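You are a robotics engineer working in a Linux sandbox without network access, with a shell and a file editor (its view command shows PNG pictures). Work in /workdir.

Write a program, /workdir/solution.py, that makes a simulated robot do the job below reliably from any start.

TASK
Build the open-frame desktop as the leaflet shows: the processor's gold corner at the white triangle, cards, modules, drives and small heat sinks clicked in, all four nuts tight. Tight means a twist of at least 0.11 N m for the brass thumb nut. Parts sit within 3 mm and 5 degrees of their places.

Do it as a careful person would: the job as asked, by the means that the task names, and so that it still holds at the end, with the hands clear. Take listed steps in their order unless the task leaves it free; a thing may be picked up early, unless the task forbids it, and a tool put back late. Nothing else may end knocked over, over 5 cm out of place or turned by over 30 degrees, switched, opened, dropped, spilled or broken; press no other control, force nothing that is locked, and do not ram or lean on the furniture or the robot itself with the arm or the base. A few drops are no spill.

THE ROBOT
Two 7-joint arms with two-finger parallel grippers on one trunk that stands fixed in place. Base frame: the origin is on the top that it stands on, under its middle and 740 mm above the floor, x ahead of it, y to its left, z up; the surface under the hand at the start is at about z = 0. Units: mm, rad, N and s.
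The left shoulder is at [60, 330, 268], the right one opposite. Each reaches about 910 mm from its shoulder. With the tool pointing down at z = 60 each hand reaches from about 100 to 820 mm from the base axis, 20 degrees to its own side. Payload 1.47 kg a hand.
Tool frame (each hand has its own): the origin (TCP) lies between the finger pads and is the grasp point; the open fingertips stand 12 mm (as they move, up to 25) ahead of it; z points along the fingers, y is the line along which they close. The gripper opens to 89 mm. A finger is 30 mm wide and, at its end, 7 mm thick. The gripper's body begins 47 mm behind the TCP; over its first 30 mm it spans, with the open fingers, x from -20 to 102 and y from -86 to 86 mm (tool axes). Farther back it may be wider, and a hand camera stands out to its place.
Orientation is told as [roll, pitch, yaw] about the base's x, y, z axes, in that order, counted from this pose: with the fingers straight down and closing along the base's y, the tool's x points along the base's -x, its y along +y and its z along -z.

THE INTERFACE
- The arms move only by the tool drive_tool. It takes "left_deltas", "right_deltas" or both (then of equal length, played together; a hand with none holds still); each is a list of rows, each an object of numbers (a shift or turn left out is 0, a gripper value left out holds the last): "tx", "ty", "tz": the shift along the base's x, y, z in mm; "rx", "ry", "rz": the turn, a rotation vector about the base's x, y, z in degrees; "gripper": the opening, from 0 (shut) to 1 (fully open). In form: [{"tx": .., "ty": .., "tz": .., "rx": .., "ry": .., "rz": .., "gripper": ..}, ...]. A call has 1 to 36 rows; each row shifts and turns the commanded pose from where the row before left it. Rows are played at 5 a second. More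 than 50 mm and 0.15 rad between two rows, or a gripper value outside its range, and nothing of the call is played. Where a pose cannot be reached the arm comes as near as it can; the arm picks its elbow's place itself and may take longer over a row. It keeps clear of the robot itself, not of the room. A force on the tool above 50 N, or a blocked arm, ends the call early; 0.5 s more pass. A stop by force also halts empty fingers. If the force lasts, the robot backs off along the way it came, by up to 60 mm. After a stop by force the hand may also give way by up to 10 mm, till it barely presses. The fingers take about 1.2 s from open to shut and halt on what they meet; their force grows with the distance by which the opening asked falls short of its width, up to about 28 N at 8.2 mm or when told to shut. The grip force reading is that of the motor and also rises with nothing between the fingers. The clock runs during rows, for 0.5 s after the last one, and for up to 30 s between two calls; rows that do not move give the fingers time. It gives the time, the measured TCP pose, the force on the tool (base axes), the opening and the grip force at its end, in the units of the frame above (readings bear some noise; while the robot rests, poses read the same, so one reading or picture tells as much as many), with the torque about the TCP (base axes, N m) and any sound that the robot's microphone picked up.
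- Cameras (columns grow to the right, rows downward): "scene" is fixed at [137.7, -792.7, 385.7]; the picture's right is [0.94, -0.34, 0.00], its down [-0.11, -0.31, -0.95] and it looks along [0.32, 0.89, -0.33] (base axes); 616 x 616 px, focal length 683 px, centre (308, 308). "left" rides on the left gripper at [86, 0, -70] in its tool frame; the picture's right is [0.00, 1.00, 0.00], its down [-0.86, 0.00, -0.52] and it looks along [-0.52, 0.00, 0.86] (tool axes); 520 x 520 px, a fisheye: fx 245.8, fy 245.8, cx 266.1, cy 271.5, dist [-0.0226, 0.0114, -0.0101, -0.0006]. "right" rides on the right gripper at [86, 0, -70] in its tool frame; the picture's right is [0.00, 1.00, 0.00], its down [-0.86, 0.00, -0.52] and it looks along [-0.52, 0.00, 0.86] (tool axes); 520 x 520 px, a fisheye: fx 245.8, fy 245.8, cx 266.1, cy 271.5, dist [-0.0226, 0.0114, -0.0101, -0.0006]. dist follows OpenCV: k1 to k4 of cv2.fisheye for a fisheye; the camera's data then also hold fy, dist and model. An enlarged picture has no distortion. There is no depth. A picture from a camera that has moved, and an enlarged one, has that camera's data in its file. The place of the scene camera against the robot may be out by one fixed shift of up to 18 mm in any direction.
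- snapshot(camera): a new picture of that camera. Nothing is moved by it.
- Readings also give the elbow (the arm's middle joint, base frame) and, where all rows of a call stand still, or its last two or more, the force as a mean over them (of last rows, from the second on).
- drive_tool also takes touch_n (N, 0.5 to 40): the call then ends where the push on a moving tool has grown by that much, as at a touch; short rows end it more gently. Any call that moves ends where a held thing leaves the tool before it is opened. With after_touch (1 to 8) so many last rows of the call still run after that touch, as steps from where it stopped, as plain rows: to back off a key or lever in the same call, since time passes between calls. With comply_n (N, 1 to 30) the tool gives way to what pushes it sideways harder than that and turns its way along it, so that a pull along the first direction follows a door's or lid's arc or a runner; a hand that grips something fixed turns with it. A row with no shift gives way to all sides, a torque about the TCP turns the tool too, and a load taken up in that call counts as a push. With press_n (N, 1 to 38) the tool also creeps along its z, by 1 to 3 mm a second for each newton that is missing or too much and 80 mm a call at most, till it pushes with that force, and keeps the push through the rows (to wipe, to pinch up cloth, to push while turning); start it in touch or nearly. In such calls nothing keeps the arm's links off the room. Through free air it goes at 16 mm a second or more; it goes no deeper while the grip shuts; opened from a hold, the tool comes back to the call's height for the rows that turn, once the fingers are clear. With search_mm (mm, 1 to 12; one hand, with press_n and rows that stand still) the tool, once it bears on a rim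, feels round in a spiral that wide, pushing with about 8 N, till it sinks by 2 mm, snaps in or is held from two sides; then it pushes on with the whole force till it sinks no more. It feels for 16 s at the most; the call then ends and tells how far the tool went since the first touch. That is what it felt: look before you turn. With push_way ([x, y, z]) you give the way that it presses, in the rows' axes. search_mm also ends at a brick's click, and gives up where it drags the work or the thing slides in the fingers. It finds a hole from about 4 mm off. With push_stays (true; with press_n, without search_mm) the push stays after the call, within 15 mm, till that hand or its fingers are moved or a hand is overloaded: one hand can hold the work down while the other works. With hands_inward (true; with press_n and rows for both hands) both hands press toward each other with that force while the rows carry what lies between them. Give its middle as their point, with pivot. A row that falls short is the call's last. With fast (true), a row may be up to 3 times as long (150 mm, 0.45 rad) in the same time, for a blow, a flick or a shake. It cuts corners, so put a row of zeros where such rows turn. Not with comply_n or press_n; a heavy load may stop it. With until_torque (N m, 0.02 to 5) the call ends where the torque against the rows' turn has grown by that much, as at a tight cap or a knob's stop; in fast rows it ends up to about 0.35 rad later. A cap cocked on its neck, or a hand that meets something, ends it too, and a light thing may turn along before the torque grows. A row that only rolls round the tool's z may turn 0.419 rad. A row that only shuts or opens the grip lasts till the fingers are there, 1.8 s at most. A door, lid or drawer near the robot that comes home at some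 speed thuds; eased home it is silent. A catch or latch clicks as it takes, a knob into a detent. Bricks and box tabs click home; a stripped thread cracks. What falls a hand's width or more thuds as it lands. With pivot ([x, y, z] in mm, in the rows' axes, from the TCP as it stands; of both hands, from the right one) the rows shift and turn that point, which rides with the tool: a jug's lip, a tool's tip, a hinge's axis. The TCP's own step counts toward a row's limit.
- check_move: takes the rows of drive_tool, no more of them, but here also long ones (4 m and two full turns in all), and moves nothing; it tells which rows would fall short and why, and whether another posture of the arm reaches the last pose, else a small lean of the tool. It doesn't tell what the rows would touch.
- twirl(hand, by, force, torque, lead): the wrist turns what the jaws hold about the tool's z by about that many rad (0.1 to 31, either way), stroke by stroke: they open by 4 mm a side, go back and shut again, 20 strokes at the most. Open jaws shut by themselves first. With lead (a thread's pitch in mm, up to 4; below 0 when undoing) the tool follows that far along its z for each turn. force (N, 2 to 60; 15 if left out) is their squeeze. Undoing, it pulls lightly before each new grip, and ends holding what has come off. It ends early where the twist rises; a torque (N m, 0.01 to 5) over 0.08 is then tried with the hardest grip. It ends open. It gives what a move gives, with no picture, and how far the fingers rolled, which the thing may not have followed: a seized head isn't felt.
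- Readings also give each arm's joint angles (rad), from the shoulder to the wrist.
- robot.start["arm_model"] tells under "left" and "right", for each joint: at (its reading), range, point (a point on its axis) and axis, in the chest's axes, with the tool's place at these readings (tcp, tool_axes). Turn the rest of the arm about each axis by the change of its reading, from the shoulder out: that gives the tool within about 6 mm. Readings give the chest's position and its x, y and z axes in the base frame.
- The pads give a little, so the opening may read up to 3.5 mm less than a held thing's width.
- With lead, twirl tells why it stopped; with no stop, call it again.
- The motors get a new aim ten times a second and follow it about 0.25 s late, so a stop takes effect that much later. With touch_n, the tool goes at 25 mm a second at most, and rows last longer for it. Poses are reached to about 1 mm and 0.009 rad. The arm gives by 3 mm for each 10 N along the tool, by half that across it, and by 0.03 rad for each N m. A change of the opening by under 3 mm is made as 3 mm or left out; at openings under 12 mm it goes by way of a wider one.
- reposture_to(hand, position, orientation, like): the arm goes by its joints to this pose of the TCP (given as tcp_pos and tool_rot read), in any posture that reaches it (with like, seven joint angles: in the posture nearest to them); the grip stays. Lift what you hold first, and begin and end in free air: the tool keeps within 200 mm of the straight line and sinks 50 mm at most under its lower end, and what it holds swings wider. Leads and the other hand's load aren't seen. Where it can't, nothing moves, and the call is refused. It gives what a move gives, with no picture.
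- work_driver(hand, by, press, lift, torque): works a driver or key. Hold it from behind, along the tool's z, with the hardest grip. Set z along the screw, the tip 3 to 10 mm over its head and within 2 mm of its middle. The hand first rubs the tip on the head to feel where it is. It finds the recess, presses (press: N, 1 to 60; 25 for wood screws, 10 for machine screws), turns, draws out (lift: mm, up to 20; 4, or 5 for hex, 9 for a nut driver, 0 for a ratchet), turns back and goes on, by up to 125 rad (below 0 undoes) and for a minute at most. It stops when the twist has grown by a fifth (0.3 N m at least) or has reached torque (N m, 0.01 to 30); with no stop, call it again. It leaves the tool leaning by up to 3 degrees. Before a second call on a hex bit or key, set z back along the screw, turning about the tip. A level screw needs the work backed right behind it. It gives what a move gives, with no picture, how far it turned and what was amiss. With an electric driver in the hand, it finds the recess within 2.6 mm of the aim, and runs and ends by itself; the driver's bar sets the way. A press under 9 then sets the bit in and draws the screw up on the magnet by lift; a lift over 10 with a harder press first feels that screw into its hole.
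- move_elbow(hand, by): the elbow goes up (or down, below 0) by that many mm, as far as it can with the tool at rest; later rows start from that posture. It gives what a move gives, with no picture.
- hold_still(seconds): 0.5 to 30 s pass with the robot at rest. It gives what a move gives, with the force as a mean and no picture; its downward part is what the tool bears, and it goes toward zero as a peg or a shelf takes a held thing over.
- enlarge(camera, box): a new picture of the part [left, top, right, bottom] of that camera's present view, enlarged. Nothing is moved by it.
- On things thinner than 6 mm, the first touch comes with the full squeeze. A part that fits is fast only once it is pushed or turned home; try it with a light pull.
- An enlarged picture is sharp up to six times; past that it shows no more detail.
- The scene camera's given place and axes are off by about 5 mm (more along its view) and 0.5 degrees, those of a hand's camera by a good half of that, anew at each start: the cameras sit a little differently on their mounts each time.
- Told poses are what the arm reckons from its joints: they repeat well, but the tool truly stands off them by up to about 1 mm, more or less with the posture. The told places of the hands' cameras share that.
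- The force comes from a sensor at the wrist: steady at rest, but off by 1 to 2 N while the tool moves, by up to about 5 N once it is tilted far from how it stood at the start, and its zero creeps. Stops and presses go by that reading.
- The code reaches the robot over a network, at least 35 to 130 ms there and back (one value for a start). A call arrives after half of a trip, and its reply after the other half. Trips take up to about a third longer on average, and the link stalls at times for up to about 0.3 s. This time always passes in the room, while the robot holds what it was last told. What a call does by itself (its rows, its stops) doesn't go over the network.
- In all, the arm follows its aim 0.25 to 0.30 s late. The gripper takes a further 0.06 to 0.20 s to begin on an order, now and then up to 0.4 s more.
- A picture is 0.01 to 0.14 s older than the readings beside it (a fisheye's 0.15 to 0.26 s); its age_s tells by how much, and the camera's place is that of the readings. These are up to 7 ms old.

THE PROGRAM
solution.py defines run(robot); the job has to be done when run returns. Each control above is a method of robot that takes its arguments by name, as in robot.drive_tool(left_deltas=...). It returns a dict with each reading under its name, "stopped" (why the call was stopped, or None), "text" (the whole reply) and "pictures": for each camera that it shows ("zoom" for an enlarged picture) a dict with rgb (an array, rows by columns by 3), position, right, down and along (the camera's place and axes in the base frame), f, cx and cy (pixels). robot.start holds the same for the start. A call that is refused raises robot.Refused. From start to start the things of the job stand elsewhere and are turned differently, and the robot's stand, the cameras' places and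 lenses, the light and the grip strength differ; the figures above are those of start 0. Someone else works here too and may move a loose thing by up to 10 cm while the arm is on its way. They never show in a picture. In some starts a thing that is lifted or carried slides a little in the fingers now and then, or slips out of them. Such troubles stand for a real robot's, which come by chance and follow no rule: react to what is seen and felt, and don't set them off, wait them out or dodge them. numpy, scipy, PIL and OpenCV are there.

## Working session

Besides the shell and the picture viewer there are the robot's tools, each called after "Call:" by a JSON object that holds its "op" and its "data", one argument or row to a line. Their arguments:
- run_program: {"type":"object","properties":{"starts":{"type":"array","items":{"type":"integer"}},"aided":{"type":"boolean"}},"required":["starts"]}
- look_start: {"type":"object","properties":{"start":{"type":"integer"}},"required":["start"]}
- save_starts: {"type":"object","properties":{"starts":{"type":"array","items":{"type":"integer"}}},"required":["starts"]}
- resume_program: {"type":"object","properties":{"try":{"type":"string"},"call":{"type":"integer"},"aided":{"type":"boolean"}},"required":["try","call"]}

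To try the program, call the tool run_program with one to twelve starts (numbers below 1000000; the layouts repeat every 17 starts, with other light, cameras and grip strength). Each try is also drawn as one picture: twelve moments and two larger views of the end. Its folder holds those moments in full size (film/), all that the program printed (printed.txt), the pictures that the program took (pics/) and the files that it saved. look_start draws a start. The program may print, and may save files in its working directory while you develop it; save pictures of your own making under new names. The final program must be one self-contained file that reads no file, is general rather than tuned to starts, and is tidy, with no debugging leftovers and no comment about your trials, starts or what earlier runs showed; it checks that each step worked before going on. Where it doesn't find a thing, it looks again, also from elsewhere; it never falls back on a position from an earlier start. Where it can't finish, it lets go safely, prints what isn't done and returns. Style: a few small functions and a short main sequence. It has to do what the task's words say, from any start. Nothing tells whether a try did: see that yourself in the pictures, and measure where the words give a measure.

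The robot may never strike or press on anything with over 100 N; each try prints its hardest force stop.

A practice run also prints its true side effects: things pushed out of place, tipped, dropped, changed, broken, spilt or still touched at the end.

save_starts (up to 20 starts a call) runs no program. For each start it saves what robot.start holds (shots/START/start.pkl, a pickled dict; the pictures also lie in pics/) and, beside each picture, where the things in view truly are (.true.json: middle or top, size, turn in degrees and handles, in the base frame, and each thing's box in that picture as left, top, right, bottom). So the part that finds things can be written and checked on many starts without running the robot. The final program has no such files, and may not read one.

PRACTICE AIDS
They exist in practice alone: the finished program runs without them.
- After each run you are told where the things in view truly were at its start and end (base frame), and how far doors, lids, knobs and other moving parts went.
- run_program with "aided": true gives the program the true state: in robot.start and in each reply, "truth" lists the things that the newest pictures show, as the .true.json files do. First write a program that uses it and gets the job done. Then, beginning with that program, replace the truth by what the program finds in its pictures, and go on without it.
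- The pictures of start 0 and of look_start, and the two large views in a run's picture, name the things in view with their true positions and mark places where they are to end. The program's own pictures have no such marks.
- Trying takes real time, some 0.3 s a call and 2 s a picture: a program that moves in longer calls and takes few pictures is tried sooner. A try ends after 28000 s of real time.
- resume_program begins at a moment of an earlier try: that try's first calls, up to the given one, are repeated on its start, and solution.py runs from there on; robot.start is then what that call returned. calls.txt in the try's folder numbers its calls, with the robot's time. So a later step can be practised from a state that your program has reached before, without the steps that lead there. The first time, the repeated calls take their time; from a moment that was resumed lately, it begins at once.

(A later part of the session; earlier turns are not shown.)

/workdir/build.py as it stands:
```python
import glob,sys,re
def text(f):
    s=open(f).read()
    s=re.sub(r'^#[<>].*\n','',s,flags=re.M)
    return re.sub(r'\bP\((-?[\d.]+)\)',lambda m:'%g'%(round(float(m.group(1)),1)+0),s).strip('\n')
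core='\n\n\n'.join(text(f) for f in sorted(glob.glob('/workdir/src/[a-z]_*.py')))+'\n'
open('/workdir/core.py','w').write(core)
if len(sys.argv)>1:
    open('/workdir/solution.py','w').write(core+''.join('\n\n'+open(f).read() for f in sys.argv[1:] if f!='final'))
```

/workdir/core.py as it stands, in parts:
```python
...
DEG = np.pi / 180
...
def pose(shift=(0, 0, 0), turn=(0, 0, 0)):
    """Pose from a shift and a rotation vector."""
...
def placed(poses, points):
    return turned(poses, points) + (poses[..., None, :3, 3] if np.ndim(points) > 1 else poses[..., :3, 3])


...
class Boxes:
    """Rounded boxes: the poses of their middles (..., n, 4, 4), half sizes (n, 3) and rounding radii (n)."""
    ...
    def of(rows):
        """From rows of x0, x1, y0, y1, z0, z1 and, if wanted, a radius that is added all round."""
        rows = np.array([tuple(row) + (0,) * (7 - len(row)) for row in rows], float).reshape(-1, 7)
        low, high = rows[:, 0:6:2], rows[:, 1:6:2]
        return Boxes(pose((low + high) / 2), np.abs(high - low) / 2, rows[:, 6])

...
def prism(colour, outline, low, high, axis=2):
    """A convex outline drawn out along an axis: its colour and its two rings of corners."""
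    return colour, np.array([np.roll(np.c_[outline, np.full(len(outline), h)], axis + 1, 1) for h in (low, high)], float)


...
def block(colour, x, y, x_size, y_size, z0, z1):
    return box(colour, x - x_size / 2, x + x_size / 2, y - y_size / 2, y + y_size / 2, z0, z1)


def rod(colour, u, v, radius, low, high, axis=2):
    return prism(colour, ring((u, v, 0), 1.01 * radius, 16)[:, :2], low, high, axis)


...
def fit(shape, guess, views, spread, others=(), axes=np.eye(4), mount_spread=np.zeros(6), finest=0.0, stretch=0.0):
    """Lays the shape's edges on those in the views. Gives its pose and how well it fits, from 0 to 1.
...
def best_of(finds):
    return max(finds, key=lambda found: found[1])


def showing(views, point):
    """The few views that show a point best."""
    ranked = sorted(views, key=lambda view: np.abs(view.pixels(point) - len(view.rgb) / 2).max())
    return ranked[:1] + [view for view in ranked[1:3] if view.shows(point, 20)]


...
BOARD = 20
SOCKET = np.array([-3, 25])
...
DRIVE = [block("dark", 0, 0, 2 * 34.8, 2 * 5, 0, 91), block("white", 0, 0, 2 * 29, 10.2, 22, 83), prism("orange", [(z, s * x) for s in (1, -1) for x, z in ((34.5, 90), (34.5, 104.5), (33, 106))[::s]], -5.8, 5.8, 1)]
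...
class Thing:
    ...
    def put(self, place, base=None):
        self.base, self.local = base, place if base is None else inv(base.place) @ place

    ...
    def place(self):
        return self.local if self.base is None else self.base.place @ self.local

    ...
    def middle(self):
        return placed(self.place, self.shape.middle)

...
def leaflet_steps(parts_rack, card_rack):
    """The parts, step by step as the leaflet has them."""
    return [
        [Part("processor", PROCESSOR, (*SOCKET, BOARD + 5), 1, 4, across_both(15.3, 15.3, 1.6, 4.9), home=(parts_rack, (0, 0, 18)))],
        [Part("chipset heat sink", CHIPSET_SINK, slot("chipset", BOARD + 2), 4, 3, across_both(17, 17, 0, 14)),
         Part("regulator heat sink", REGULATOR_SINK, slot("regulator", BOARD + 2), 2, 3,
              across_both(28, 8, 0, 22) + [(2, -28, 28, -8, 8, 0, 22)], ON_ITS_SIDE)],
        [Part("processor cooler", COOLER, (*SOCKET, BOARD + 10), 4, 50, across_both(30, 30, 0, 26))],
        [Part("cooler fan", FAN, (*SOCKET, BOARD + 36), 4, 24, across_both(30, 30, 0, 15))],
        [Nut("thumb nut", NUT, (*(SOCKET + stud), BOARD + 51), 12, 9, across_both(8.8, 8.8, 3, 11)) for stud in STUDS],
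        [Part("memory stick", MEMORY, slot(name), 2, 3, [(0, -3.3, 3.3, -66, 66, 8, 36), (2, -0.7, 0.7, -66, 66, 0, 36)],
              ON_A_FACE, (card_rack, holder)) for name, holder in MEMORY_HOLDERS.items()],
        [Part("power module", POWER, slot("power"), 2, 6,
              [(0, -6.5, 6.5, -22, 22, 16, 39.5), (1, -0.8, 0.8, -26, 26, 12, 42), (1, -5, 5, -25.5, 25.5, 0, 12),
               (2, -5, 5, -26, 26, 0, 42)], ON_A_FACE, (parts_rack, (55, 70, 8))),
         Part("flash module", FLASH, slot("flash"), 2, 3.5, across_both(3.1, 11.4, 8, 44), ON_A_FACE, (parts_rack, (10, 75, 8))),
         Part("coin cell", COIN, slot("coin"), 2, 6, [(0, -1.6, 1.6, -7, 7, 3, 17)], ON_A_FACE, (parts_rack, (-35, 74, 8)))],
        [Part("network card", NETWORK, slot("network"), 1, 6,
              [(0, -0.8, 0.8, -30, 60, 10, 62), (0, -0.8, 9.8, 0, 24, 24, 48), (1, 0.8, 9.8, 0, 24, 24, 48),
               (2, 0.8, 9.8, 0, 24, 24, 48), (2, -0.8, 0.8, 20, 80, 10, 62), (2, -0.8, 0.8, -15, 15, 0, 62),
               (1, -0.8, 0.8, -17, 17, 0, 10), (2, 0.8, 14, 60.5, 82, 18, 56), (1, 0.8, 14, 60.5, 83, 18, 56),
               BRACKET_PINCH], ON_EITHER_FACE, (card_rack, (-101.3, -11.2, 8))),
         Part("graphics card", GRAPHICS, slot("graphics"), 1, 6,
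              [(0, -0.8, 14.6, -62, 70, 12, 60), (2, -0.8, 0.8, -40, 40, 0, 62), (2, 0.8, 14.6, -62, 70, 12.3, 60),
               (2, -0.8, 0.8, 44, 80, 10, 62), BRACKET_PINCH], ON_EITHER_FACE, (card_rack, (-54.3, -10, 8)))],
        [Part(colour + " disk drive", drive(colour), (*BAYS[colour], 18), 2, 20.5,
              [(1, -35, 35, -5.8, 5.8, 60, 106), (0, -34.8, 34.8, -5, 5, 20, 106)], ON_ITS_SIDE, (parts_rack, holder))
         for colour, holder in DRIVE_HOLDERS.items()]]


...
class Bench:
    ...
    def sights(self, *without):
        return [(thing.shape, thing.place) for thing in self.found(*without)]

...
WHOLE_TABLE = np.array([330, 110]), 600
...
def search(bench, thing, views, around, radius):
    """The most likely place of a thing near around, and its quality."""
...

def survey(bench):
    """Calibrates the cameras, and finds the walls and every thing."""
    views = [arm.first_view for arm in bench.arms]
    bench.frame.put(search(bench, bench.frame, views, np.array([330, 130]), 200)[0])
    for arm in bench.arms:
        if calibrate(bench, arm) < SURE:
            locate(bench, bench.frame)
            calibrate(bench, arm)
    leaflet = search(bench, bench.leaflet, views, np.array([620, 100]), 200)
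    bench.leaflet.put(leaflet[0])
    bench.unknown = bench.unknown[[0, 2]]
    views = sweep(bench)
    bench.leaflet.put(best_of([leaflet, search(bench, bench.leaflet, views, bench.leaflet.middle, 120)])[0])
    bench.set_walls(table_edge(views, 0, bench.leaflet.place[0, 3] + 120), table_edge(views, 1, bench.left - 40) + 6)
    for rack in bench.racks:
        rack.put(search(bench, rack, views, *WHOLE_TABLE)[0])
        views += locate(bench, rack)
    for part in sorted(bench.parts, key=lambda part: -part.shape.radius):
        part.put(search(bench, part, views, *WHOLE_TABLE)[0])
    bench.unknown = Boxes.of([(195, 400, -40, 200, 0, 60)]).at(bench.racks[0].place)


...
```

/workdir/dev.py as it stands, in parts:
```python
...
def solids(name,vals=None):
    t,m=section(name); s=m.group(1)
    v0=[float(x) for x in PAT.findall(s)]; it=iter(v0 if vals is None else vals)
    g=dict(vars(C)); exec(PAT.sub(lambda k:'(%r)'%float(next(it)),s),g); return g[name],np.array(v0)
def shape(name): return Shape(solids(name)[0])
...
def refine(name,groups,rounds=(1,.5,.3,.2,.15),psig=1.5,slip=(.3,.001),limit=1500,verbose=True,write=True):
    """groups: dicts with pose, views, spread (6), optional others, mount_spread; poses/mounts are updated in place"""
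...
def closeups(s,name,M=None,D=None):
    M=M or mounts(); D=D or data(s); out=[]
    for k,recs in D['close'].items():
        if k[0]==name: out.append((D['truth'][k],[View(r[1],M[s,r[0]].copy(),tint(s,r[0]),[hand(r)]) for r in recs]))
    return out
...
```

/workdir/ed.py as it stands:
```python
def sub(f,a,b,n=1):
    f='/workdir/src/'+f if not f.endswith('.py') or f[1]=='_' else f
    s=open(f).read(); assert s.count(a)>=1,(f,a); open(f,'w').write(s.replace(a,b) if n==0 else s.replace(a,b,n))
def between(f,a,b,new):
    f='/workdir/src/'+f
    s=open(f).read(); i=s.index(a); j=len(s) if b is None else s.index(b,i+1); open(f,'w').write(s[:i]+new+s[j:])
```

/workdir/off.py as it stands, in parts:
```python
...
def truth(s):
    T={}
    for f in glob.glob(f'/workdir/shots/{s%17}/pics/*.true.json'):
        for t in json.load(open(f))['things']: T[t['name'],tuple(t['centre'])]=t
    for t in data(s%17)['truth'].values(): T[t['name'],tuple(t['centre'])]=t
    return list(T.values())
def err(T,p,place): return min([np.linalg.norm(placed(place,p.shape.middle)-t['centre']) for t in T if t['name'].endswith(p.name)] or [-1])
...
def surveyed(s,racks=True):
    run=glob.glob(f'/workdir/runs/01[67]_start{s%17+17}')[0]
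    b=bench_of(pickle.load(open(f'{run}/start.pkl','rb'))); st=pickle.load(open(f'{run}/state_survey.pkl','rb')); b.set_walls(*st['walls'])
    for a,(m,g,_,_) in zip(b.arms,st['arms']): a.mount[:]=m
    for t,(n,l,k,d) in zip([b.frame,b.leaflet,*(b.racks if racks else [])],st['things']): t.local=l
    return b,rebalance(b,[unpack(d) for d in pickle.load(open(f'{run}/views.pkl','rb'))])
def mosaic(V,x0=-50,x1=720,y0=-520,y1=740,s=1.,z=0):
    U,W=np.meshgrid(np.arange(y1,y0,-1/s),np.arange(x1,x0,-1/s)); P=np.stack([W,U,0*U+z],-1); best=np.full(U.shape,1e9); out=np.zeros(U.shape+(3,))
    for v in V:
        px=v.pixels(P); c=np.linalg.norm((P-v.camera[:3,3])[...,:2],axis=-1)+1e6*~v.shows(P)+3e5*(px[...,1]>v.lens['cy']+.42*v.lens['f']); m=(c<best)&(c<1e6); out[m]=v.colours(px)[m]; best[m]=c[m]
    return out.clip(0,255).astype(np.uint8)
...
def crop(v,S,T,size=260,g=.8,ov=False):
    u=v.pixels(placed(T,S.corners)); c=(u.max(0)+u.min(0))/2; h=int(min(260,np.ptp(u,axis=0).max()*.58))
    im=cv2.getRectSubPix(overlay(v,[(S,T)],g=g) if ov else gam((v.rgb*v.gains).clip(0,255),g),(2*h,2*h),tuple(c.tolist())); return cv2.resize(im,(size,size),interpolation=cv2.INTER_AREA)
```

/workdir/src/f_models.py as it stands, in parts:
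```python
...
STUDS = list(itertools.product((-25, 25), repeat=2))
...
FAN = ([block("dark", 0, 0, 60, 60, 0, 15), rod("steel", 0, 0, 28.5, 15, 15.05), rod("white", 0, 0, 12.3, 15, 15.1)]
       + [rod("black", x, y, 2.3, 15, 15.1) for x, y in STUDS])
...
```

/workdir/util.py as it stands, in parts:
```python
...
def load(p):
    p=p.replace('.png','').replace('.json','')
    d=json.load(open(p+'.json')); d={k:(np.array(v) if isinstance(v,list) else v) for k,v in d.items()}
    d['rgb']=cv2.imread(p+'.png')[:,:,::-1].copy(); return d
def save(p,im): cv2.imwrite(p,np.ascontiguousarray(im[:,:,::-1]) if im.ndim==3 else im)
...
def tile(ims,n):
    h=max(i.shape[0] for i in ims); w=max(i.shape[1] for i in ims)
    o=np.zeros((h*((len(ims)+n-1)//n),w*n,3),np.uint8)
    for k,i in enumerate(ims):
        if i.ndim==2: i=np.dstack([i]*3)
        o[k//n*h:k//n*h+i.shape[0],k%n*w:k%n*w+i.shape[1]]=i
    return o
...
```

View /workdir/v/a.png

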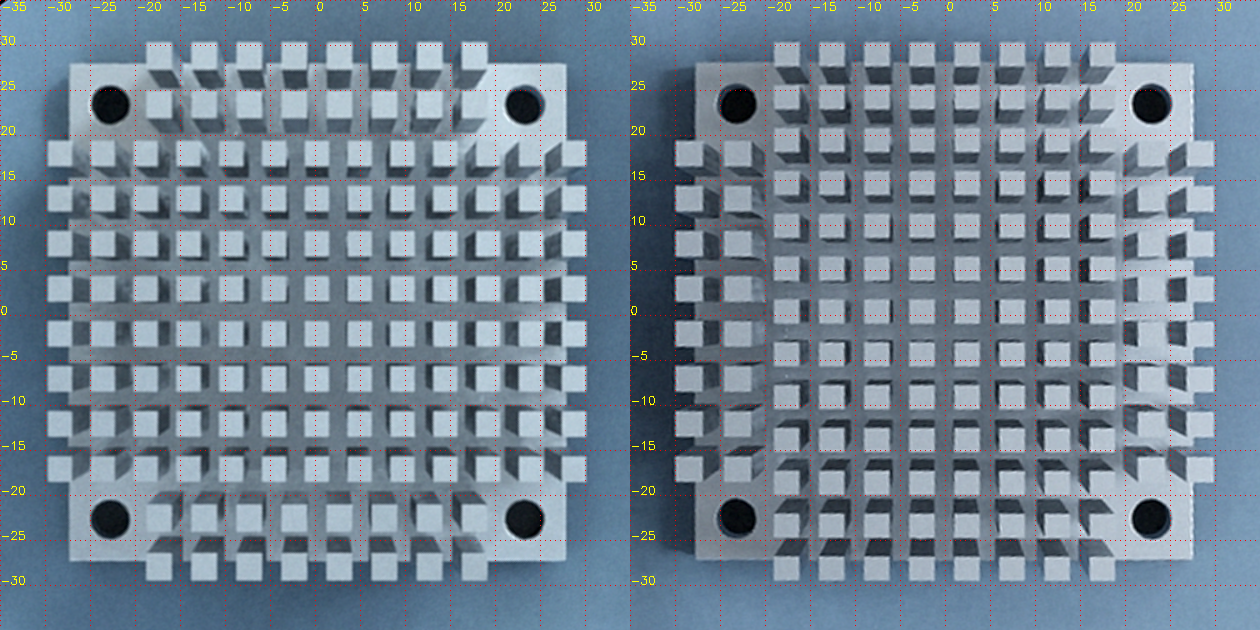

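```bash
cd /workdir; export OMP_NUM_THREADS=1 OPENBLAS_NUM_THREADS=1; python3 - <<'E'
from ed import *
between('f_models.py','#<COOLER','#<FAN','''#<COOLER
PINS = [*itertools.product(np.linspace(P(-28.5), P(28.5), 13), np.linspace(P(-17.5), P(17.5), 8)),
        *itertools.product(np.linspace(-17.5, 17.5, 8), (P(-28.5), P(-23), P(23), P(28.5)))]
COOLER = ([block("grey", 0, 0, P(60), P(60), 0, P(4.5)), block("steel", 0, 0, 60, 38, 4.5, 25.9), block("steel", 0, 0, 38, 60, 4.5, 25.9)]
          + [block("white", x, y, P(3), P(3), 25.9, 26) for x, y in PINS] + [rod("black", x, y, P(2.3), 4.5, 4.6) for x, y in STUDS])
#>
''')
E
python3 build.py; cat > t8.py <<'E'
from off import *
import time
np.set_printoptions(linewidth=200,precision=2,suppress=True)
G=[]
for s in range(0,17):
    b,_=surveyed(s); F=pickle.load(open(f'data/found{s}.pkl','rb'))
    for p,l in zip(b.parts,F): p.local=l
    p=b.parts[3]
    for t,V in closeups(s,p.name):
        t0=time.time()
        R=[fit(p.shape,p.place@pose(turn=k*np.pi/2*Z),V,np.array([w,w,.5,.01,.01,.03]),b.sights(p)) for k in (0,1) for w in (1.5,4)]
        o,q=best_of(R); o2,q2=search(b,p,V,p.middle,20)
        fr=[x for x in truth(s) if 'frame' in x['name']]
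        print(s,np.array([r[1] for r in R]),'hunt %.2f'%q2,placed(o,p.shape.middle)-t['centre'],'yaw %.0f'%(np.arctan2(o[1,0],o[0,0])/DEG%180),{k:v for k,v in t.items() if 'turn' in k or 'yaw' in k},'frame %.0f'%(np.arctan2(*b.frame.place[1::-1,0])/DEG),[{k:v for k,v in t.items() if 'turn' in k or 'yaw' in k} for t in fr[:1]],'%.0f'%(time.time()-t0),flush=True)
        if q>.3: G.append(dict(pose=o,views=V,spread=np.array([1,1,.3,.01,.01,.02]),others=b.sights(p)))
print(solids('COOLER')[1]); v,sd=refine('COOLER',G,rounds=(.4,.3,.2,.15),psig=.6,write=False,verbose=False); print(v,sd,sep='\n')
E
python3 t8.py
```

```text
0 [0.47 0.47 0.21 0.21] hunt 0.63 [ 0.13 -0.66 -0.5 ] yaw 44 {'yaw': -136.0} frame -89 [{'yaw': -89.0}] 7
1 [0.2  0.2  0.52 0.54] hunt 0.65 [-0.01  0.75 -0.21] yaw 91 {'yaw': 91.0} frame -90 [{'yaw': -90.0}] 7
2 [0.1  0.11 0.57 0.57] hunt 0.75 [-1.21  0.18 -0.38] yaw 160 {'yaw': 160.0} frame -90 [{'yaw': -90.0}] 7
3 [0.22 0.1  0.56 0.56] hunt 0.66 [-0.2   0.44  0.25] yaw 8 {'yaw': 8.0} frame -89 [{'yaw': -89.0}] 7
4 [0.53 0.52 0.21 0.2 ] hunt 0.65 [-1.33  0.02 -0.4 ] yaw 5 {'yaw': -175.0} frame -91 [{'yaw': -91.0}] 7
5 [0.62 0.62 0.25 0.1 ] hunt 0.77 [-0.56  0.91 -0.28] yaw 94 {'yaw': -86.0} frame -87 [{'yaw': -87.0}] 7
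6 [0.53 0.52 0.13 0.13] hunt 0.69 [-1.53  0.69  0.2 ] yaw 121 {'yaw': -59.0} frame -89 [{'yaw': -89.0}] 5
7 [0.71 0.71 0.31 0.29] hunt 0.82 [-0.56 -0.11  0.01] yaw 87 {'yaw': -93.0} frame -86 [{'yaw': -86.0}] 7
8 [0.12 0.23 0.57 0.55] hunt 0.71 [-1.01 -0.63 -0.09] yaw 136 {'yaw': -44.0} frame -93 [{'yaw': -93.0}] 7
9 [0.27 0.27 0.56 0.58] hunt 0.72 [ 0.2  -1.06 -0.24] yaw 8 {'yaw': 9.0} frame -83 [{'yaw': -83.0}] 7
10 [0.56 0.56 0.1  0.11] hunt 0.71 [ 0.22 -0.18 -0.15] yaw 102 {'yaw': -78.0} frame -3 [{'yaw': -3.0}] 6
11 [0.23 0.23 0.46 0.46] hunt 0.64 [ 0.55 -0.51 -0.14] yaw 101 {'yaw': 101.0} frame -87 [{'yaw': -87.0}] 7
13 [0.57 0.57 0.26 0.26] hunt 0.75 [ 0.41 -0.48 -0.54] yaw 41 {'yaw': 41.0} frame 86 [{'yaw': 86.0}] 6
14 [0.1  0.09 0.46 0.47] hunt 0.63 [-1.34  0.84 -0.58] yaw 12 {'yaw': -168.0} frame -91 [{'yaw': -91.0}] 6
15 [0.25 0.23 0.61 0.63] hunt 0.74 [ 0.94  1.25 -0.39] yaw 41 {'yaw': 41.0} frame -88 [{'yaw': -88.0}] 6
16 [0.24 0.25 0.63 0.61] hunt 0.75 [-0.21  0.85 -0.31] yaw 176 {'yaw': 176.0} frame -90 [{'yaw': -90.0}] 6
[-28.5  28.5 -17.5  17.5 -28.5 -23.   23.   28.5  60.   60.    4.5   3.    3.    2.3]
[-28.6   28.6  -17.56  17.57 -28.42 -23.02  23.03  28.43  59.81  59.83   4.88   2.77   2.92   2.3 ]
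[0.01 0.01 0.01 0.01 0.01 0.01 0.01 0.01 0.03 0.03 0.07 0.   0.   0.6 ]
```

```bash
cd /workdir; export OMP_NUM_THREADS=1 OPENBLAS_NUM_THREADS=1; python3 - <<'E'
from ed import *
between('f_models.py','#<COOLER','#<FAN','''#<COOLER
PINS = [*itertools.product(np.linspace(-28.5, 28.5, 13), np.linspace(-17.5, 17.5, 8)),
        *itertools.product(np.linspace(-17.5, 17.5, 8), (-28.5, -23, 23, 28.5))]
COOLER = ([block("grey", 0, 0, 60, 60, 0, 5), block("steel", 0, 0, 60, 38, 5, 25.9), block("steel", 0, 0, 38, 60, 5, 25.9)]
          + [block("white", x, y, 2.9, 2.9, 25.9, 26) for x, y in PINS] + [rod("black", x, y, 2.3, 5, 5.1) for x, y in STUDS])
#>
''')
between('f_models.py','#<DRIVE',None,'''#<DRIVE
DRIVE_CAP = [(90, 34.3), (104.5, 34.3), (106, 32.9), (106, -32.9), (104.5, -34.3), (90, -34.3)]


def drive(colour):
    return [block("dark", 0, 0, 70, 9.6, 0, 91), block("white", 0, 0, 58, 9.8, 22, 83), prism(colour, DRIVE_CAP, -5.8, 5.8, 1)]
#>
''')
sub('g_parts.py','(*SOCKET, BOARD + 10), 4, 50','(*SOCKET, BOARD + 10), 2, 50')
between('i_find.py','    for part in sorted(bench.parts','    bench.unknown = Boxes.of([(195','    find_parts(bench, views)\n')
sub('i_find.py','def survey(bench):','''def find_parts(bench, views):
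    """Finds the parts, big ones first. Doubtful ones are looked for again among the rest."""
    doubtful = {part: (None, -1) for part in sorted(bench.parts, key=lambda part: -part.shape.radius)}
    for needed in (0.32, 0.3, 0.25, -1):
        for part in list(doubtful):
            doubtful[part] = best_of([doubtful[part], search(bench, part, views, *WHOLE_TABLE)])
            if doubtful[part][1] > needed:
                part.put(doubtful.pop(part)[0])


def survey(bench):''')
E
python3 build.py; cat > t1.py <<'E'
import sys,time
from off import *
import core
S0=core.search; Q={}
def spy(b,p,*a):
    o=S0(b,p,*a); Q.setdefault(p,[]).append(o[1]); return o
core.search=spy
for s in map(int,sys.argv[1:]):
    b,V=surveyed(s); T=truth(s); out=[]; t0=time.time(); find_parts(b,V)
    for part in b.parts:
        e=-1 if 'nut' in part.name else err(T,part,part.place)
        out.append('%s %s%s'%(part.name.replace('processor c','c').replace('cooler f','f')[:3],'/'.join('%d'%(q*100) for q in Q[part]),'' if 0<=e<(6.5 if 'card' in part.name else 3.5) else '' if e<0 else '!%d'%e))
    print(s,*out,'%.0fs'%(time.time()-t0),flush=True)
    pickle.dump([p.local for p in b.parts],open(f'data/found{s}.pkl','wb'))
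E
(python3 t1.py 0 2 4 6 8 10 12 14 16 > o1.txt 2>&1 &) ; (python3 t1.py 1 3 5 7 9 11 13 15 > o2.txt 2>&1 &); python3 - <<'E'
from off import *
save('v/a.png',tile([gam(mosaic(surveyed(s)[1][:15],s=.62),.8) for s in (0,6,9,15)],2))
E
```

```text
(no output)
```

View /workdir/v/a.png

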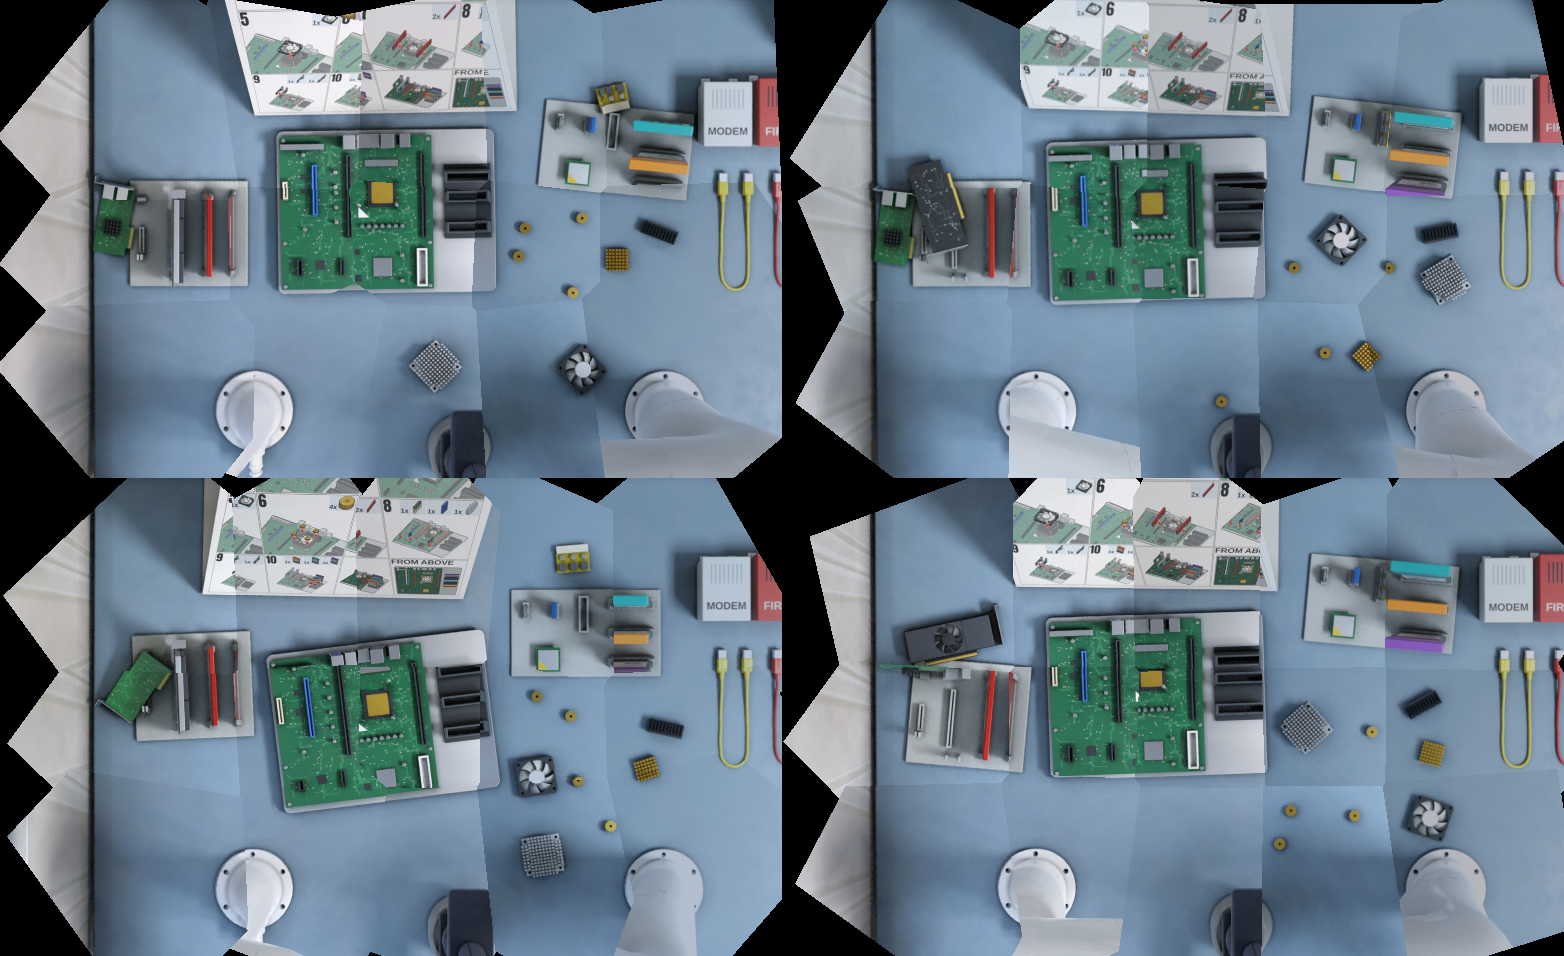

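```bash
cd /workdir; ls runs; python3 lg.py 014_start0; python3 lg.py 014_start2
```

```text
002_start1
003_start0
004_start0
005_start0
006_start0
007_start0
008_start1
009_start0
009_start10
010_start1
010_start2
010_start3
010_start4
010_start6
010_start7
010_start8
010_start9
011_start11
011_start12
011_start13
011_start14
011_start15
011_start16
011_start5
012_start10
012_start2
013_start2
014_start0
014_start12
014_start2
014_start5
015_start12
016_start17
016_start18
016_start19
016_start20
016_start21
016_start22
016_start23
016_start24
016_start25
017_start26
017_start27
017_start28
017_start29
017_start30
017_start31
017_start32
017_start33
0 processor @97 S20q.53 L[30.6] T.46:0.7 h.09:1.4 h.20:2.1 f.17:1.7 h.20:0.2 f.13:0.3 touch[0.4,1.2,0.8] h.19:0.4 seen[0.7,0.9,0.6] s.26:2.3 STANDING [2.4,-0.5,-0.1,-0.4,-3.4,-0.5] q 0.26 truth [-2.2,0.9,-1.5]
1 chipset h @138 S20q.63 L[34.0] T.52:0.6 h.41:0.4 h.36:0.5 f.17:0.5 h.30:0.3 f.12:0.3 touch[0.0,0.2,-0.8] 15N[0.0,0.2,-0.8] h.31:0.1 seen[0.0,0.4,-0.8] <snap> PRESSED True s.68:1.2 STANDING [-0.2,-0.1,-1.1,-0.1,0.2,0.0] q 0.68 truth [-0.3,1.1,0.3]
2 regulator @186 S20q.27 FAILED no grip gets the regulator heat sink into its place
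3 processor @193 S20q.42 L[60.0] T.23:1.3 h.33:0.9 h.31:0.7 f.21:0.5 h.35:0.5 f.19:0.5 touch[-0.1,0.0,2.3] h.33:2.0 seen[0.4,-1.8,0.9] s.30:3.7 STANDING [-1.7,0.0,-3.2,1.2,-0.7,-0.1] q 0.3 truth [0.7,1.0,-2.2]
4 cooler fa @235 S20q.68 L[60.0] T.50:0.7 h.46:1.4 h.38:0.5 f.18:0.3 h.36:0.1 f.15:0.2 touch[0.1,0.4,3.3] 9N[0.5,0.5,3.3] h.30:0.2 seen[0.3,0.6,3.3] s.27:1.5 STANDING [0.5,-0.7,1.4,0.3,-2.2,-0.1] q 0.27 truth [-0.6,1.0,-1.7]
5 thumb nut @276 S20q.89 L[17.6] T.59:0.3 h.31:2.2 h.19:0.9 f.09:1.3 h.31:0.3 f.07:1.6 FAILED the frame is no longer where it was <thud>
6 thumb nut @310 S20q.87 L[17.6] T.55:1.7 h.32:1.6 h.46:1.0 f.23:0.8 h.48:0.2 f.22:0.5 touch[0.0,0.1,10.8] twirl[0.4,-2.3,7.0] twirl[0.5,-2.1,5.0] twirl[1.2,2.5,4.3] s.61:0.8 STANDING [0.0,-0.3,0.7,0.0,0.1,0.1] q 0.61 truth 
7 thumb nut @350 S20q.84 L[17.6] T.55:1.2 h.28:1.6 h.21:1.2 f.20:0.6 h.48:0.4 f.20:0.3 touch[0.1,0.7,10.7] twirl[0.4,-2.1,6.6] twirl[0.3,-2.9,4.4] twirl[2.3,0.4,4.8] s.63:0.6 STANDING [-0.1,-0.4,-0.4,-0.1,0.0,0.0] q 0.63 truth 
8 thumb nut @391 S20q.84 R[17.6] T.35:1.4 h.21:1.8 h.23:0.5 f.19:1.6 h.21:0.4 f.20:0.2 touch[-0.3,0.1,11.0] twirl[0.1,-2.4,6.0] twirl[-0.5,-1.6,5.0] twirl[1.5,-1.7,4.0] s.60:1.4 STANDING [-0.1,1.4,-0.2,-0.2,-0.1,-0.2] q 0.6 truth 
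9 memory st @430 S20q.42 L[6.6] T.47:0.6 h.38:0.9 h.21:0.5 f.17:1.6 h.19:0.9 f.14:0.4 touch[0.3,0.2,3.1] 9N[0.4,0.5,3.1] 15N[0.7,0.5,3.1] h.14:0.5 seen[0.8,0.1,2.8] !476 t1171 drfter the stop); the commanded pose is now the measured one'} PRESSED False s.01:0.7 STANDING [-0.7,-0.4,0.0,-1.6,0.0,0.0] q 0.01 truth [0.6,2.9,-2.3]
10 memory st @483 S20q.32 L[6.6] T.43:0.6 h.34:0.9 h.22:0.3 f.17:0.1 h.20:0.2 f.08:0.3 touch[-0.4,0.1,3.2] 9N[-0.2,0.4,3.2] 15N[-0.1,0.5,3.2] h.31:0.4 seen[0.0,0.8,3.4] <snap> PRESSED True s.37:2.6 STANDING [0.1,0.2,2.6,-0.1,-0.9,-0.1] q 0.37 truth [-0.1,0.5,-3.1]
11 power mod @532 S20q.38 R[52.0,13.0] T.24:0.7 h.16:1.1 h.18:0.9 T.23:0.9 h.18:2.1 !567 repostur67 reposture_to REFUSED it found no way there; nothing moved FAILED reposture_to was refused: it found no way there; nothing moved !570 repostur70 reposture_to REFUSED it found no way there; nothing moved
0 processor @100 S20q.49 R[30.6] T.45:1.5 h.27:2.0 h.21:2.8 f.18:0.6 h.21:0.0 f.13:0.1 touch[-0.7,-0.5,-0.3] h.16:0.2 seen[-0.9,-0.6,-0.4] s.50:2.7 STANDING [1.5,-0.8,-2.1,0.5,-2.2,-0.2] q 0.5 truth [-0.7,0.5,-1.7]
1 chipset h @139 S20q.64 R[34.0] T.41:1.5 h.30:1.0 h.25:1.1 f.15:1.3 h.37:0.4 f.21:0.3 touch[-0.3,0.4,-1.0] 15N[-0.4,0.3,-1.0] h.26:0.4 seen[-0.4,0.6,-0.9] <snap> PRESSED True s.24:1.9 STANDING [0.5,-0.7,-1.7,0.0,0.3,-0.3] q 0.24 truth [-2.1,0.9,0.8]
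2 regulator @184 S20q.52 R[22.0,56.0] T.51:1.8 h.43:0.8 h.37:0.8 T.35:4.3 h.30:0.5 h.29:1.0 f.25:2.5 h.15:0.5 f.19:0.2 touch[-0.2,-0.1,-0.2] 15N[0.1,0.4,-0.4] h.12:0.4 seen[0.2,0.6,-0.2] <snap> PRESSED True s.19:1.7 STANDING [0.7,-0.2,-1.5,-0.6,0.2,0.0] q 0.19 truth [0.1,-0.7,-0.5]
3 processor @248 S20q.48 L[60.0] T.17:2.1 h.45:6.0 h.39:0.5 f.13:0.5 h.37:0.6 f.13:0.3 touch[0.3,0.9,47.4] 9N[0.7,2.0,47.1] h.39:0.3 seen[0.6,2.0,46.9] s.06:1.1 STANDING [-0.2,-0.3,1.0,0.2,0.1,0.1] q 0.06 truth [-3.3,2.5,-18.4]
4 cooler fa @289 S20q.62 L[60.0] T.30:1.8 h.28:1.1 h.34:0.4 f.11:0.2 h.34:0.3 f.12:0.3 touch[-0.1,0.6,33.9] 9N[0.5,1.3,33.8] search[3.1,4.6,33.4] after[3.7,4.5,33.5] h.33:0.3 seen[3.8,4.2,33.9] s.06:2.4 STANDING [1.5,-1.8,0.3,0.1,0.1,0.7] q 0.06 truth [-1.8,0.4,-35.9]
5 thumb nut @333 S20q.88 R[17.6] T.42:0.4 h.30:2.3 h.29:0.5 f.12:1.1 h.30:0.5 f.12:0.3 touch[-0.8,1.1,10.8] twirl[-2.0,2.5,11.5] s.63:3.5 STANDING [1.5,-1.1,3.0,0.3,1.0,-0.4] q 0.63 truth 
6 thumb nut @370 S20q.82 R[17.6] T.59:0.8 h.57:1.7 h.28:0.6 f.20:0.5 h.31:0.5 f.19:0.1 touch[-0.6,0.8,20.4] twirl[-0.6,-0.7,16.8] s.07:2.6 STANDING [0.9,-0.5,-2.3,0.1,0.1,0.1] q 0.07 truth 
7 thumb nut @407 S20q.83 R[17.6] T.40:0.6 h.33:2.7 h.34:0.5 f.10:1.0 h.30:0.5 f.07:0.6 FAILED the frame is no longer where it was <thud>
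8 thumb nut @438 S20q.69 L[17.6] T.56:1.9 h.60:2.0 h.50:0.8 f.17:1.2 h.50:0.3 f.19:0.2 touch[0.4,0.4,20.9] twirl[0.8,1.0,17.3] s.05:0.4 STANDING [0.4,0.0,0.2,0.0,0.0,0.2] q 0.05 truth 
9 memory st @476 S20q.47 L[6.6] T.42:1.0 h.29:1.4 h.21:1.0 f.16:0.7 h.17:0.9 f.14:0.5 touch[1.0,1.0,23.1] 9N[3.2,1.7,21.9] search[1.1,0.3,10.4] after[1.3,1.1,9.8] 15N[0.8,0.9,3.1] h.13:0.6 seen[1.1,0.4,2.9] <snap> PRESSED True s.33:2.9 STANDING [0.8,-0.3,2.8,0.2,-0.3,0.0] q 0.33 truth [-0.3,-0.1,-4.1]
10 memory st @530 S20q.46 L[6.6] T.41:0.3 h.27:2.0 h.21:1.8 f.16:0.7 h.22:0.7 f.09:0.2 touch[0.5,0.7,6.6] 9N[0.5,0.8,6.6] <snap> search[1.0,1.1,2.5] after[0.9,1.0,2.5] 15N[0.9,1.0,2.5] h.16:0.4 seen[0.7,0.9,2.8] s.46:3.0 STANDING [0.9,0.8,2.9,0.7,-0.5,-0.1] q 0.46 truth [-0.8,-0.6,-4.2]
11 power mod @576 S20q.26 R[52.0] T.25:1.4 h.18:0.4 h.14:1.6 f.07:0.6 h.16:1.3 f.04:0.9 FAILED the frame is no longer where it was <thud>
12 flash mod @608 S20q.56 L[6.2] T.37:2.5 h.21:0.3 h.19:0.5 f.11:0.4 h.24:0.6 f.20:0.4 touch[-0.1,0.8,5.2] 9N[-0.2,1.3,4.3] search[0.3,1.2,4.1] after[0.1,1.0,4.1] 15N[0.1,1.4,4.1] h.23:0.5 seen[-0.5,1.2,3.9] <snap> PRESSED True s.45:3.7 STANDING [0.4,0.2,3.7,-0.1,0.2,0.8] q 0.45 truth [-0.4,0.0,-4.7]
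13 coin cell @658 S150q.22 S20q.09 !678 repostur78 reposture_to REFUSED it found no way there; nothing moved S520q.33 S520q.79 S20q.96 FAILED no grip gets the coin cell into its place
14 network c @791 S20q.38 L[10.6] T.45:1.0 h.33:0.5 h.32:0.5 f.22:0.8 h.31:0.1 f.18:0.2 touch[0.0,0.0,4.0] 9N[0.0,0.2,4.0] 15N[0.2,0.6,3.9] h.33:0.7 seen[0.2,-0.1,3.7] <snap> PRESSED True s.40:2.7 STANDING [0.8,0.0,2.3,-0.1,-0.8,0.2] q 0.4 truth [3.2,0.1,-4.6]
15 graphics  @842 S20q.62 L[10.5,15.4] T.55:1.7 FAILED the fingers missed the graphics card: 0.8 10.5 True
16 orange di @860 S20q.52 R[11.6] T.44:3.1 h.22:3.4 h.12:1.4 f.28:0.5 h.12:0.1 f.29:0.2 touch[-0.2,0.5,5.9] 9N[-0.2,0.7,5.7] <snap> 15N[0.1,0.3,4.4] h.09:0.3 seen[0.0,0.9,4.4] s.31:5.5 STANDING [0.1,-0.3,5.5,0.1,0.3,-0.2] q 0.31 truth [-0.8,0.2,-6.3]
17 teal disk @900 S20q.39 R[11.6] T.26:1.1 h.19:3.7 h.13:1.4 f.20:0.1 h.13:0.6 f.22:0.3 touch[-0.2,0.8,23.6] 9N[-0.1,1.0,4.8] 15N[0.0,1.5,4.8] h.13:1.3 seen[-0.3,0.7,5.4] <snap> PRESSED True s.37:8.2 STANDING [0.1,0.0,8.1,-0.1,0.7,-0.2] q 0.37 truth [-1.0,-0.1,-6.4]
18 purple di @945 S20q.36 R[11.6] T.22:2.1 h.11:2.9 h.11:1.3 f.20:0.5 h.10:0.2 f.20:0.4 touch[0.0,0.2,5.8] 9N[0.2,0.5,5.7] <snap> 15N[0.2,-0.4,4.5] h.08:1.5 seen[2.0,0.0,3.6] s.51:11.2 STANDING [-0.1,0.3,11.2,1.2,0.5,-0.4] q 0.51 truth [-0.7,0.1,-6.5] @987
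```

```bash
cd /workdir; for r in runs/015*; do echo $r; cut -c1-200 $r/dev.txt | tail -n 70 | sed 's/, /,/g'; done | head -120
```

```text
runs/015_start12
resumed [[0.7,-0.57,0.02,2.92,0.0,0.8,-0.15],[-0.48,-1.0,-0.01,2.5,-0.01,1.64,0.01]]
594.0 737.4471398604635
  479 t692 drive l 1x{} {} -> [254.6,161.1,110.0] F [-0.1,0.6,-0.1] g 17.5  J [0.7,-0.57,0.02,2.92,0.0,0.8,-0.15] E [-28.0,403.0,543.0]
   wall gap 73.5 48.5
  480 t700 twirl l  {hand: left,by: 2.5,lead: 0.7} -> [254.7,161.2,110.0] F [-0.1,1.1,0.0] g 27.6 {'fingers rolled': 2.496,'strokes': 2} J [1.09,-0.61,-0.42,2.91,-0.33,0.84,-2.41] E [19.0
     TEXT the left forearm leant on something,up to 51 N | head pan,tilt: [0.138,1.082] | hardest press of base,trunk or arm so far: 51 N | fingers rolled: 2.496 | strokes: 2
   wall gap 25.4 0.4
  481 t703 twirl l  {hand: left,by: 2.5,lead: 0.7} -> [254.8,161.0,110.4] F [0.3,0.3,1.5] g 0.0 {'stopped': 'the jaws are shut,and hold nothing'} J [1.09,-0.61,-0.42,2.91,-0.33,0.84,-2.41
     TEXT head pan,tilt: [0.138,1.082] | hardest press of base,trunk or arm so far: 51 N | fingers rolled: 0.0 | strokes: 0 | stopped: the jaws are shut,and hold nothing
   wall gap 25.4 0.4
  482 t705 twirl l  {hand: left,by: 2.5,lead: 0.7} -> [254.7,161.1,110.5] F [0.1,1.4,0.3] g 0.0 {'stopped': 'the jaws are shut,and hold nothing'} J [1.09,-0.61,-0.41,2.91,-0.33,0.84,-2.41
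     TEXT head pan,tilt: [0.138,1.082] | hardest press of base,trunk or arm so far: 51 N | fingers rolled: 0.0 | strokes: 0 | stopped: the jaws are shut,and hold nothing
   wall gap 25.5 0.5
  483 t706 move_ l  {hand: left,by: 100} -> [254.8,161.0,110.4] F [0.1,0.9,0.2] g 0.0  J [0.92,-0.58,-0.22,2.92,-0.18,0.81,-2.52] E [-3.0,431.0,541.0]
   wall gap 46.8 21.8
  484 t708 twirl l  {hand: left,by: 2.5,lead: 0.7} -> [254.7,161.1,110.5] F [0.1,0.8,0.0] g 0.0 {'stopped': 'the jaws are shut,and hold nothing'} J [0.92,-0.58,-0.22,2.92,-0.18,0.81,-2.52
     TEXT head pan,tilt: [0.138,1.082] | hardest press of base,trunk or arm so far: 51 N | fingers rolled: 0.0 | strokes: 0 | stopped: the jaws are shut,and hold nothing
   wall gap 46.7 21.7
  485 t710 twirl l  {hand: left,by: 2.5,lead: 0.7} -> [254.7,161.1,110.5] F [0.0,1.0,-0.1] g 0.0 {'stopped': 'the jaws are shut,and hold nothing'} J [0.92,-0.58,-0.22,2.92,-0.18,0.81,-2.5
     TEXT head pan,tilt: [0.138,1.082] | hardest press of base,trunk or arm so far: 51 N | fingers rolled: 0.0 | strokes: 0 | stopped: the jaws are shut,and hold nothing
   wall gap 46.7 21.7
  486 t712 drive l 4x{rz: 80} {} -> [253.9,161.0,110.7] F [-0.3,0.5,0.3] g 0.0  J [0.66,-0.57,0.06,2.92,0.05,0.81,-1.3] E [-31.0,398.0,543.0]
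   wall gap 78.8 53.8
  487 t713 drive l 4x{rz: 80} {} -> [254.5,161.0,110.5] F [0.3,1.0,0.3] g 0.0  J [0.41,-0.61,0.34,2.92,0.28,0.82,-0.07] E [-64.0,365.0,536.0]
   wall gap 111.5 86.5
  488 t714 drive l 4x{rz: -80} {} -> [254.0,161.2,110.5] F [0.0,1.4,0.1] g 0.0  J [0.68,-0.58,0.04,2.92,0.04,0.8,-1.29] E [-31.0,401.0,542.0]
   wall gap 75.4 50.4
  489 t716 drive l 4x{rz: -80} {} -> [254.1,161.2,110.4] F [-0.2,0.7,0.2] g 0.0  J [0.92,-0.59,-0.23,2.92,-0.18,0.81,-2.52] E [-4.0,432.0,540.0]
   wall gap 45.1 20.1
  490 t718 drive l 4x{rz: -80} {} -> [256.2,150.5,110.3] F [-0.1,0.3,0.1] g 0.0 {'stopped': ' the arm was blocked (forearm on something outside); th'} J [1.16,-0.58,-0.46,2.89,-0.37,0.83,-3.
   wall gap 28.7 3.7
  491 t720 drive l 4x{rz: 80} {} -> [256.3,150.2,110.1] F [0.1,0.9,0.9] g 0.0  J [0.91,-0.52,-0.18,2.88,-0.13,0.81,-1.8] E [5.0,417.0,547.0]
   wall gap 61.3 36.3
```

```bash
cd /workdir; python3 lg.py 014_start2 9 -v | tail -n 32 | cut -c1-230; cat o1.txt o2.txt
```

```text
  494 t792 drive l 3x{tz: 45.0} {} -> [215.6,374.3,116.2] F [0.6,0.2,-0.6] g 6.8 
  fit check_hold #496 q0.29 d [-0.61,0.56,1.1] [-0.5,-0.3,0.1] f459
choose memory stick left [(7.8,[0.0,-1.0,49.0],[-0.01,-0.25,-0.97],0.0)] (0.0s)
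  fit check_hold #501 q0.21 d [-0.09,0.24,-0.93] [0.1,0.5,-0.1] f464
  fit check_frame #503 q0.16 d [-0.23,-0.34,0.58] [-0.2,-0.1,-0.1] f477
  504 t804 drive l 6x{tx: -0.3,ty: 0.1,tz: -33.05,rx: -0.36,ry: 0.44,rz: -0.23} {touch_n: 4} -> [400.2,80.1,90.4] F [1.1,0.6,0.4] g 6.8 {'stopped': ' the force on the tool changed by as much as was ask
  fit check_hold #506 q0.17 d [0.41,-0.27,-0.8] [-0.1,0.4,0.1] f463
  fit check_frame #508 q0.14 d [0.0,0.38,-0.29] [0.0,0.0,0.0] f428
  509 t808 drive l 7x{tx: -1.28,ty: 0.04,tz: -13.52,rx: 0.11,ry: 0.34,rz: 0.23} {touch_n: 4} -> [399.7,80.2,90.4] F [1.0,0.6,0.7] g 6.8 {'stopped': ' the force on the tool changed by as much as was ask
  510 t809 drive l 10x{tz: -15.0} {touch_n: 4,comply_n: 2} -> [399.7,79.2,90.5] F [0.6,0.8,0.6] g 6.8 {'stopped': ' the force on the tool changed by as much as was asked;','stopped in row 3 (left hand)': 
HEIGHT touch [1.0,1.0,23.1] F [0.6,0.8,0.6] clicks 1
  511 t811 drive l 20x{tz: -31.12} {touch_n: 9,comply_n: 2} -> [400.8,77.3,89.3] F [0.6,-0.1,1.5] g 6.8 {'stopped': ' the force on the tool changed by as much as was asked;','stopped in row 5 (left hand)'
HEIGHT 9N [3.2,1.7,21.9] F [0.6,-0.1,1.5] clicks 1
  512 t820 drive l 5x{} {press_n: 10,push_way: [0,0,-1],search_mm: 3} -> [401.5,79.3,77.8] F [0.7,0.0,-1.0] g 6.8 {'stopped': ' it sank and bears again,or is held from two sides; th','the left tool we
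     TEXT left joints allow a turn about the tool's z of: [3.665,-2.618] | the left tool went since the first touch: [0.6,2.1,-11.4] | stopped in row 5 (left hand): it sank and bears again,or is held from t
HEIGHT search [1.1,0.3,10.4] F [0.7,0.0,-1.0] clicks 1
  514 t823 drive l 2x{tz: -3.0} {touch_n: 3,comply_n: 2} -> [402.2,79.1,77.2] F [0.3,0.3,0.5] g 6.8 {'stopped': ' the force on the tool changed by as much as was asked;','stopped in row 2 (left hand)': "t
HEIGHT after [1.3,1.1,9.8] F [0.3,0.3,0.5] clicks 1
  515 t825 drive l 15x{tz: -22.44} {touch_n: 15,comply_n: 2} -> [401.0,79.2,70.5] F [0.0,0.1,1.2] g 6.8 {'stopped': ' the force on the tool changed by as much as was asked;','stopped in row 11 (left hand)
HEIGHT 15N [0.8,0.9,3.1] F [0.0,0.1,1.2] clicks 1
  fit check_hold #517 q0.13 d [-0.4,0.38,0.31] [0.1,0.1,0.0] f462
HEIGHT seen [1.1,0.4,2.9] F [0.6,0.5,0.8] clicks 1
  518 t828 drive l 1x{gripper: 0.17} {} -> [401.0,79.2,70.5] F [0.4,0.3,-0.1] g 14.9 
  519 t830 drive l 4x{tx: 19.21,ty: -0.78,tz: 62.09,ry: 0.06} {} -> [420.4,77.5,131.1] F [0.3,0.0,-0.2] g 14.9 
  520 t832 drive l 1x{gripper: 0.0} {} -> [420.3,77.6,131.3] F [0.5,0.5,-0.3] g 0.0 
  523 t836 drive l 4x{tz: -25.0} {} -> [399.8,79.0,85.5] F [-0.4,0.6,4.7] g 0.0 
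  524 t838 drive l 13x{tz: -19.5} {touch_n: 15,comply_n: 2} -> [399.4,77.6,85.3] F [0.5,0.3,0.9] g 0.0 {'stopped': ' the force on the tool changed by as much as was asked;','stopped in row 8 (left hand)':
  525 t841 drive l 16x{tz: -25.0} {touch_n: 26,comply_n: 2} -> [400.3,76.0,84.5] F [0.6,0.2,-0.2] g 0.0 {'stopped': ' the force on the tool changed by as much as was asked;','heard': 'snap','stopped in r
  526 t842 drive l 3x{tz: 30.0} {} -> [400.4,75.7,114.4] F [0.9,0.1,-0.3] g 0.0 
PRESSED True
  fit standing #530 q0.33 d [0.67,-0.41,2.83] [0.2,-0.3,0.0] f578
STANDING [0.8,-0.3,2.8,0.2,-0.3,0.0] q 0.33 truth [-0.3,-0.1,-4.1]
0 pro 49 chi 61 reg 64 coo 77 fan 59 thu 81 thu 76 thu 77 thu 75 mem 40 mem 51 pow 63 fla 53 coi 46 net 45 gra 68 ora 39 tea 42 pur 39 64s
2 pro 45 chi 67 reg 62 coo 76 fan 63 thu 77 thu 79 thu 72 thu 75 mem 35 mem 40 pow 38 fla 69 coi 42 net 45 gra 61 ora 28/28/28 tea 42 pur 30/30 55s
1 pro 52 chi 63 reg 56 coo 71 fan 44 thu 76 thu 71 thu 66 thu 17/75 mem 41 mem 49 pow 28/28/28 fla 46 coi 41 net 54 gra 71 ora 37 tea 37 pur 31/31 69s
3 pro 50 chi 48 reg 72 coo 76 fan 53 thu 74 thu 76 thu 79 thu 21/15/16/18 mem 38 mem 47 pow 30/30 fla 55 coi 37 net 53 gra 64 ora 27/22/30 tea 18/21/32 pur 30/30 92s
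```

```bash
cd /workdir; export OMP_NUM_THREADS=1 OPENBLAS_NUM_THREADS=1; cat > t8.py <<'E'
from off import *
b,V=surveyed(3); F=pickle.load(open(f'data/found3.pkl','rb'))
for p,l in zip(b.parts,F): p.local=l
ims=[]
for k in (16,17):
    p=b.parts[k]
    for v in showing(V,p.middle): ims+=[crop(v,p.shape,p.place,300,ov=True)]
for t,W in closeups(3,b.parts[16].name): 
    ims+=[crop(w,b.parts[16].shape,b.parts[16].place,300,ov=True) for w in W]
m=gam(mosaic(V[:15],s=.7),.8)
for p in b.parts[5:9]: cv2.circle(m,(int((740-p.middle[1])*.7),int((720-p.middle[0])*.7)),12,(255,0,0))
print([t['centre'] for t in truth(3) if 'nut' in t['name']])
save('v/a.png',tile([tile(ims,4),m],1))
E
python3 t8.py
```

```text
[]
```

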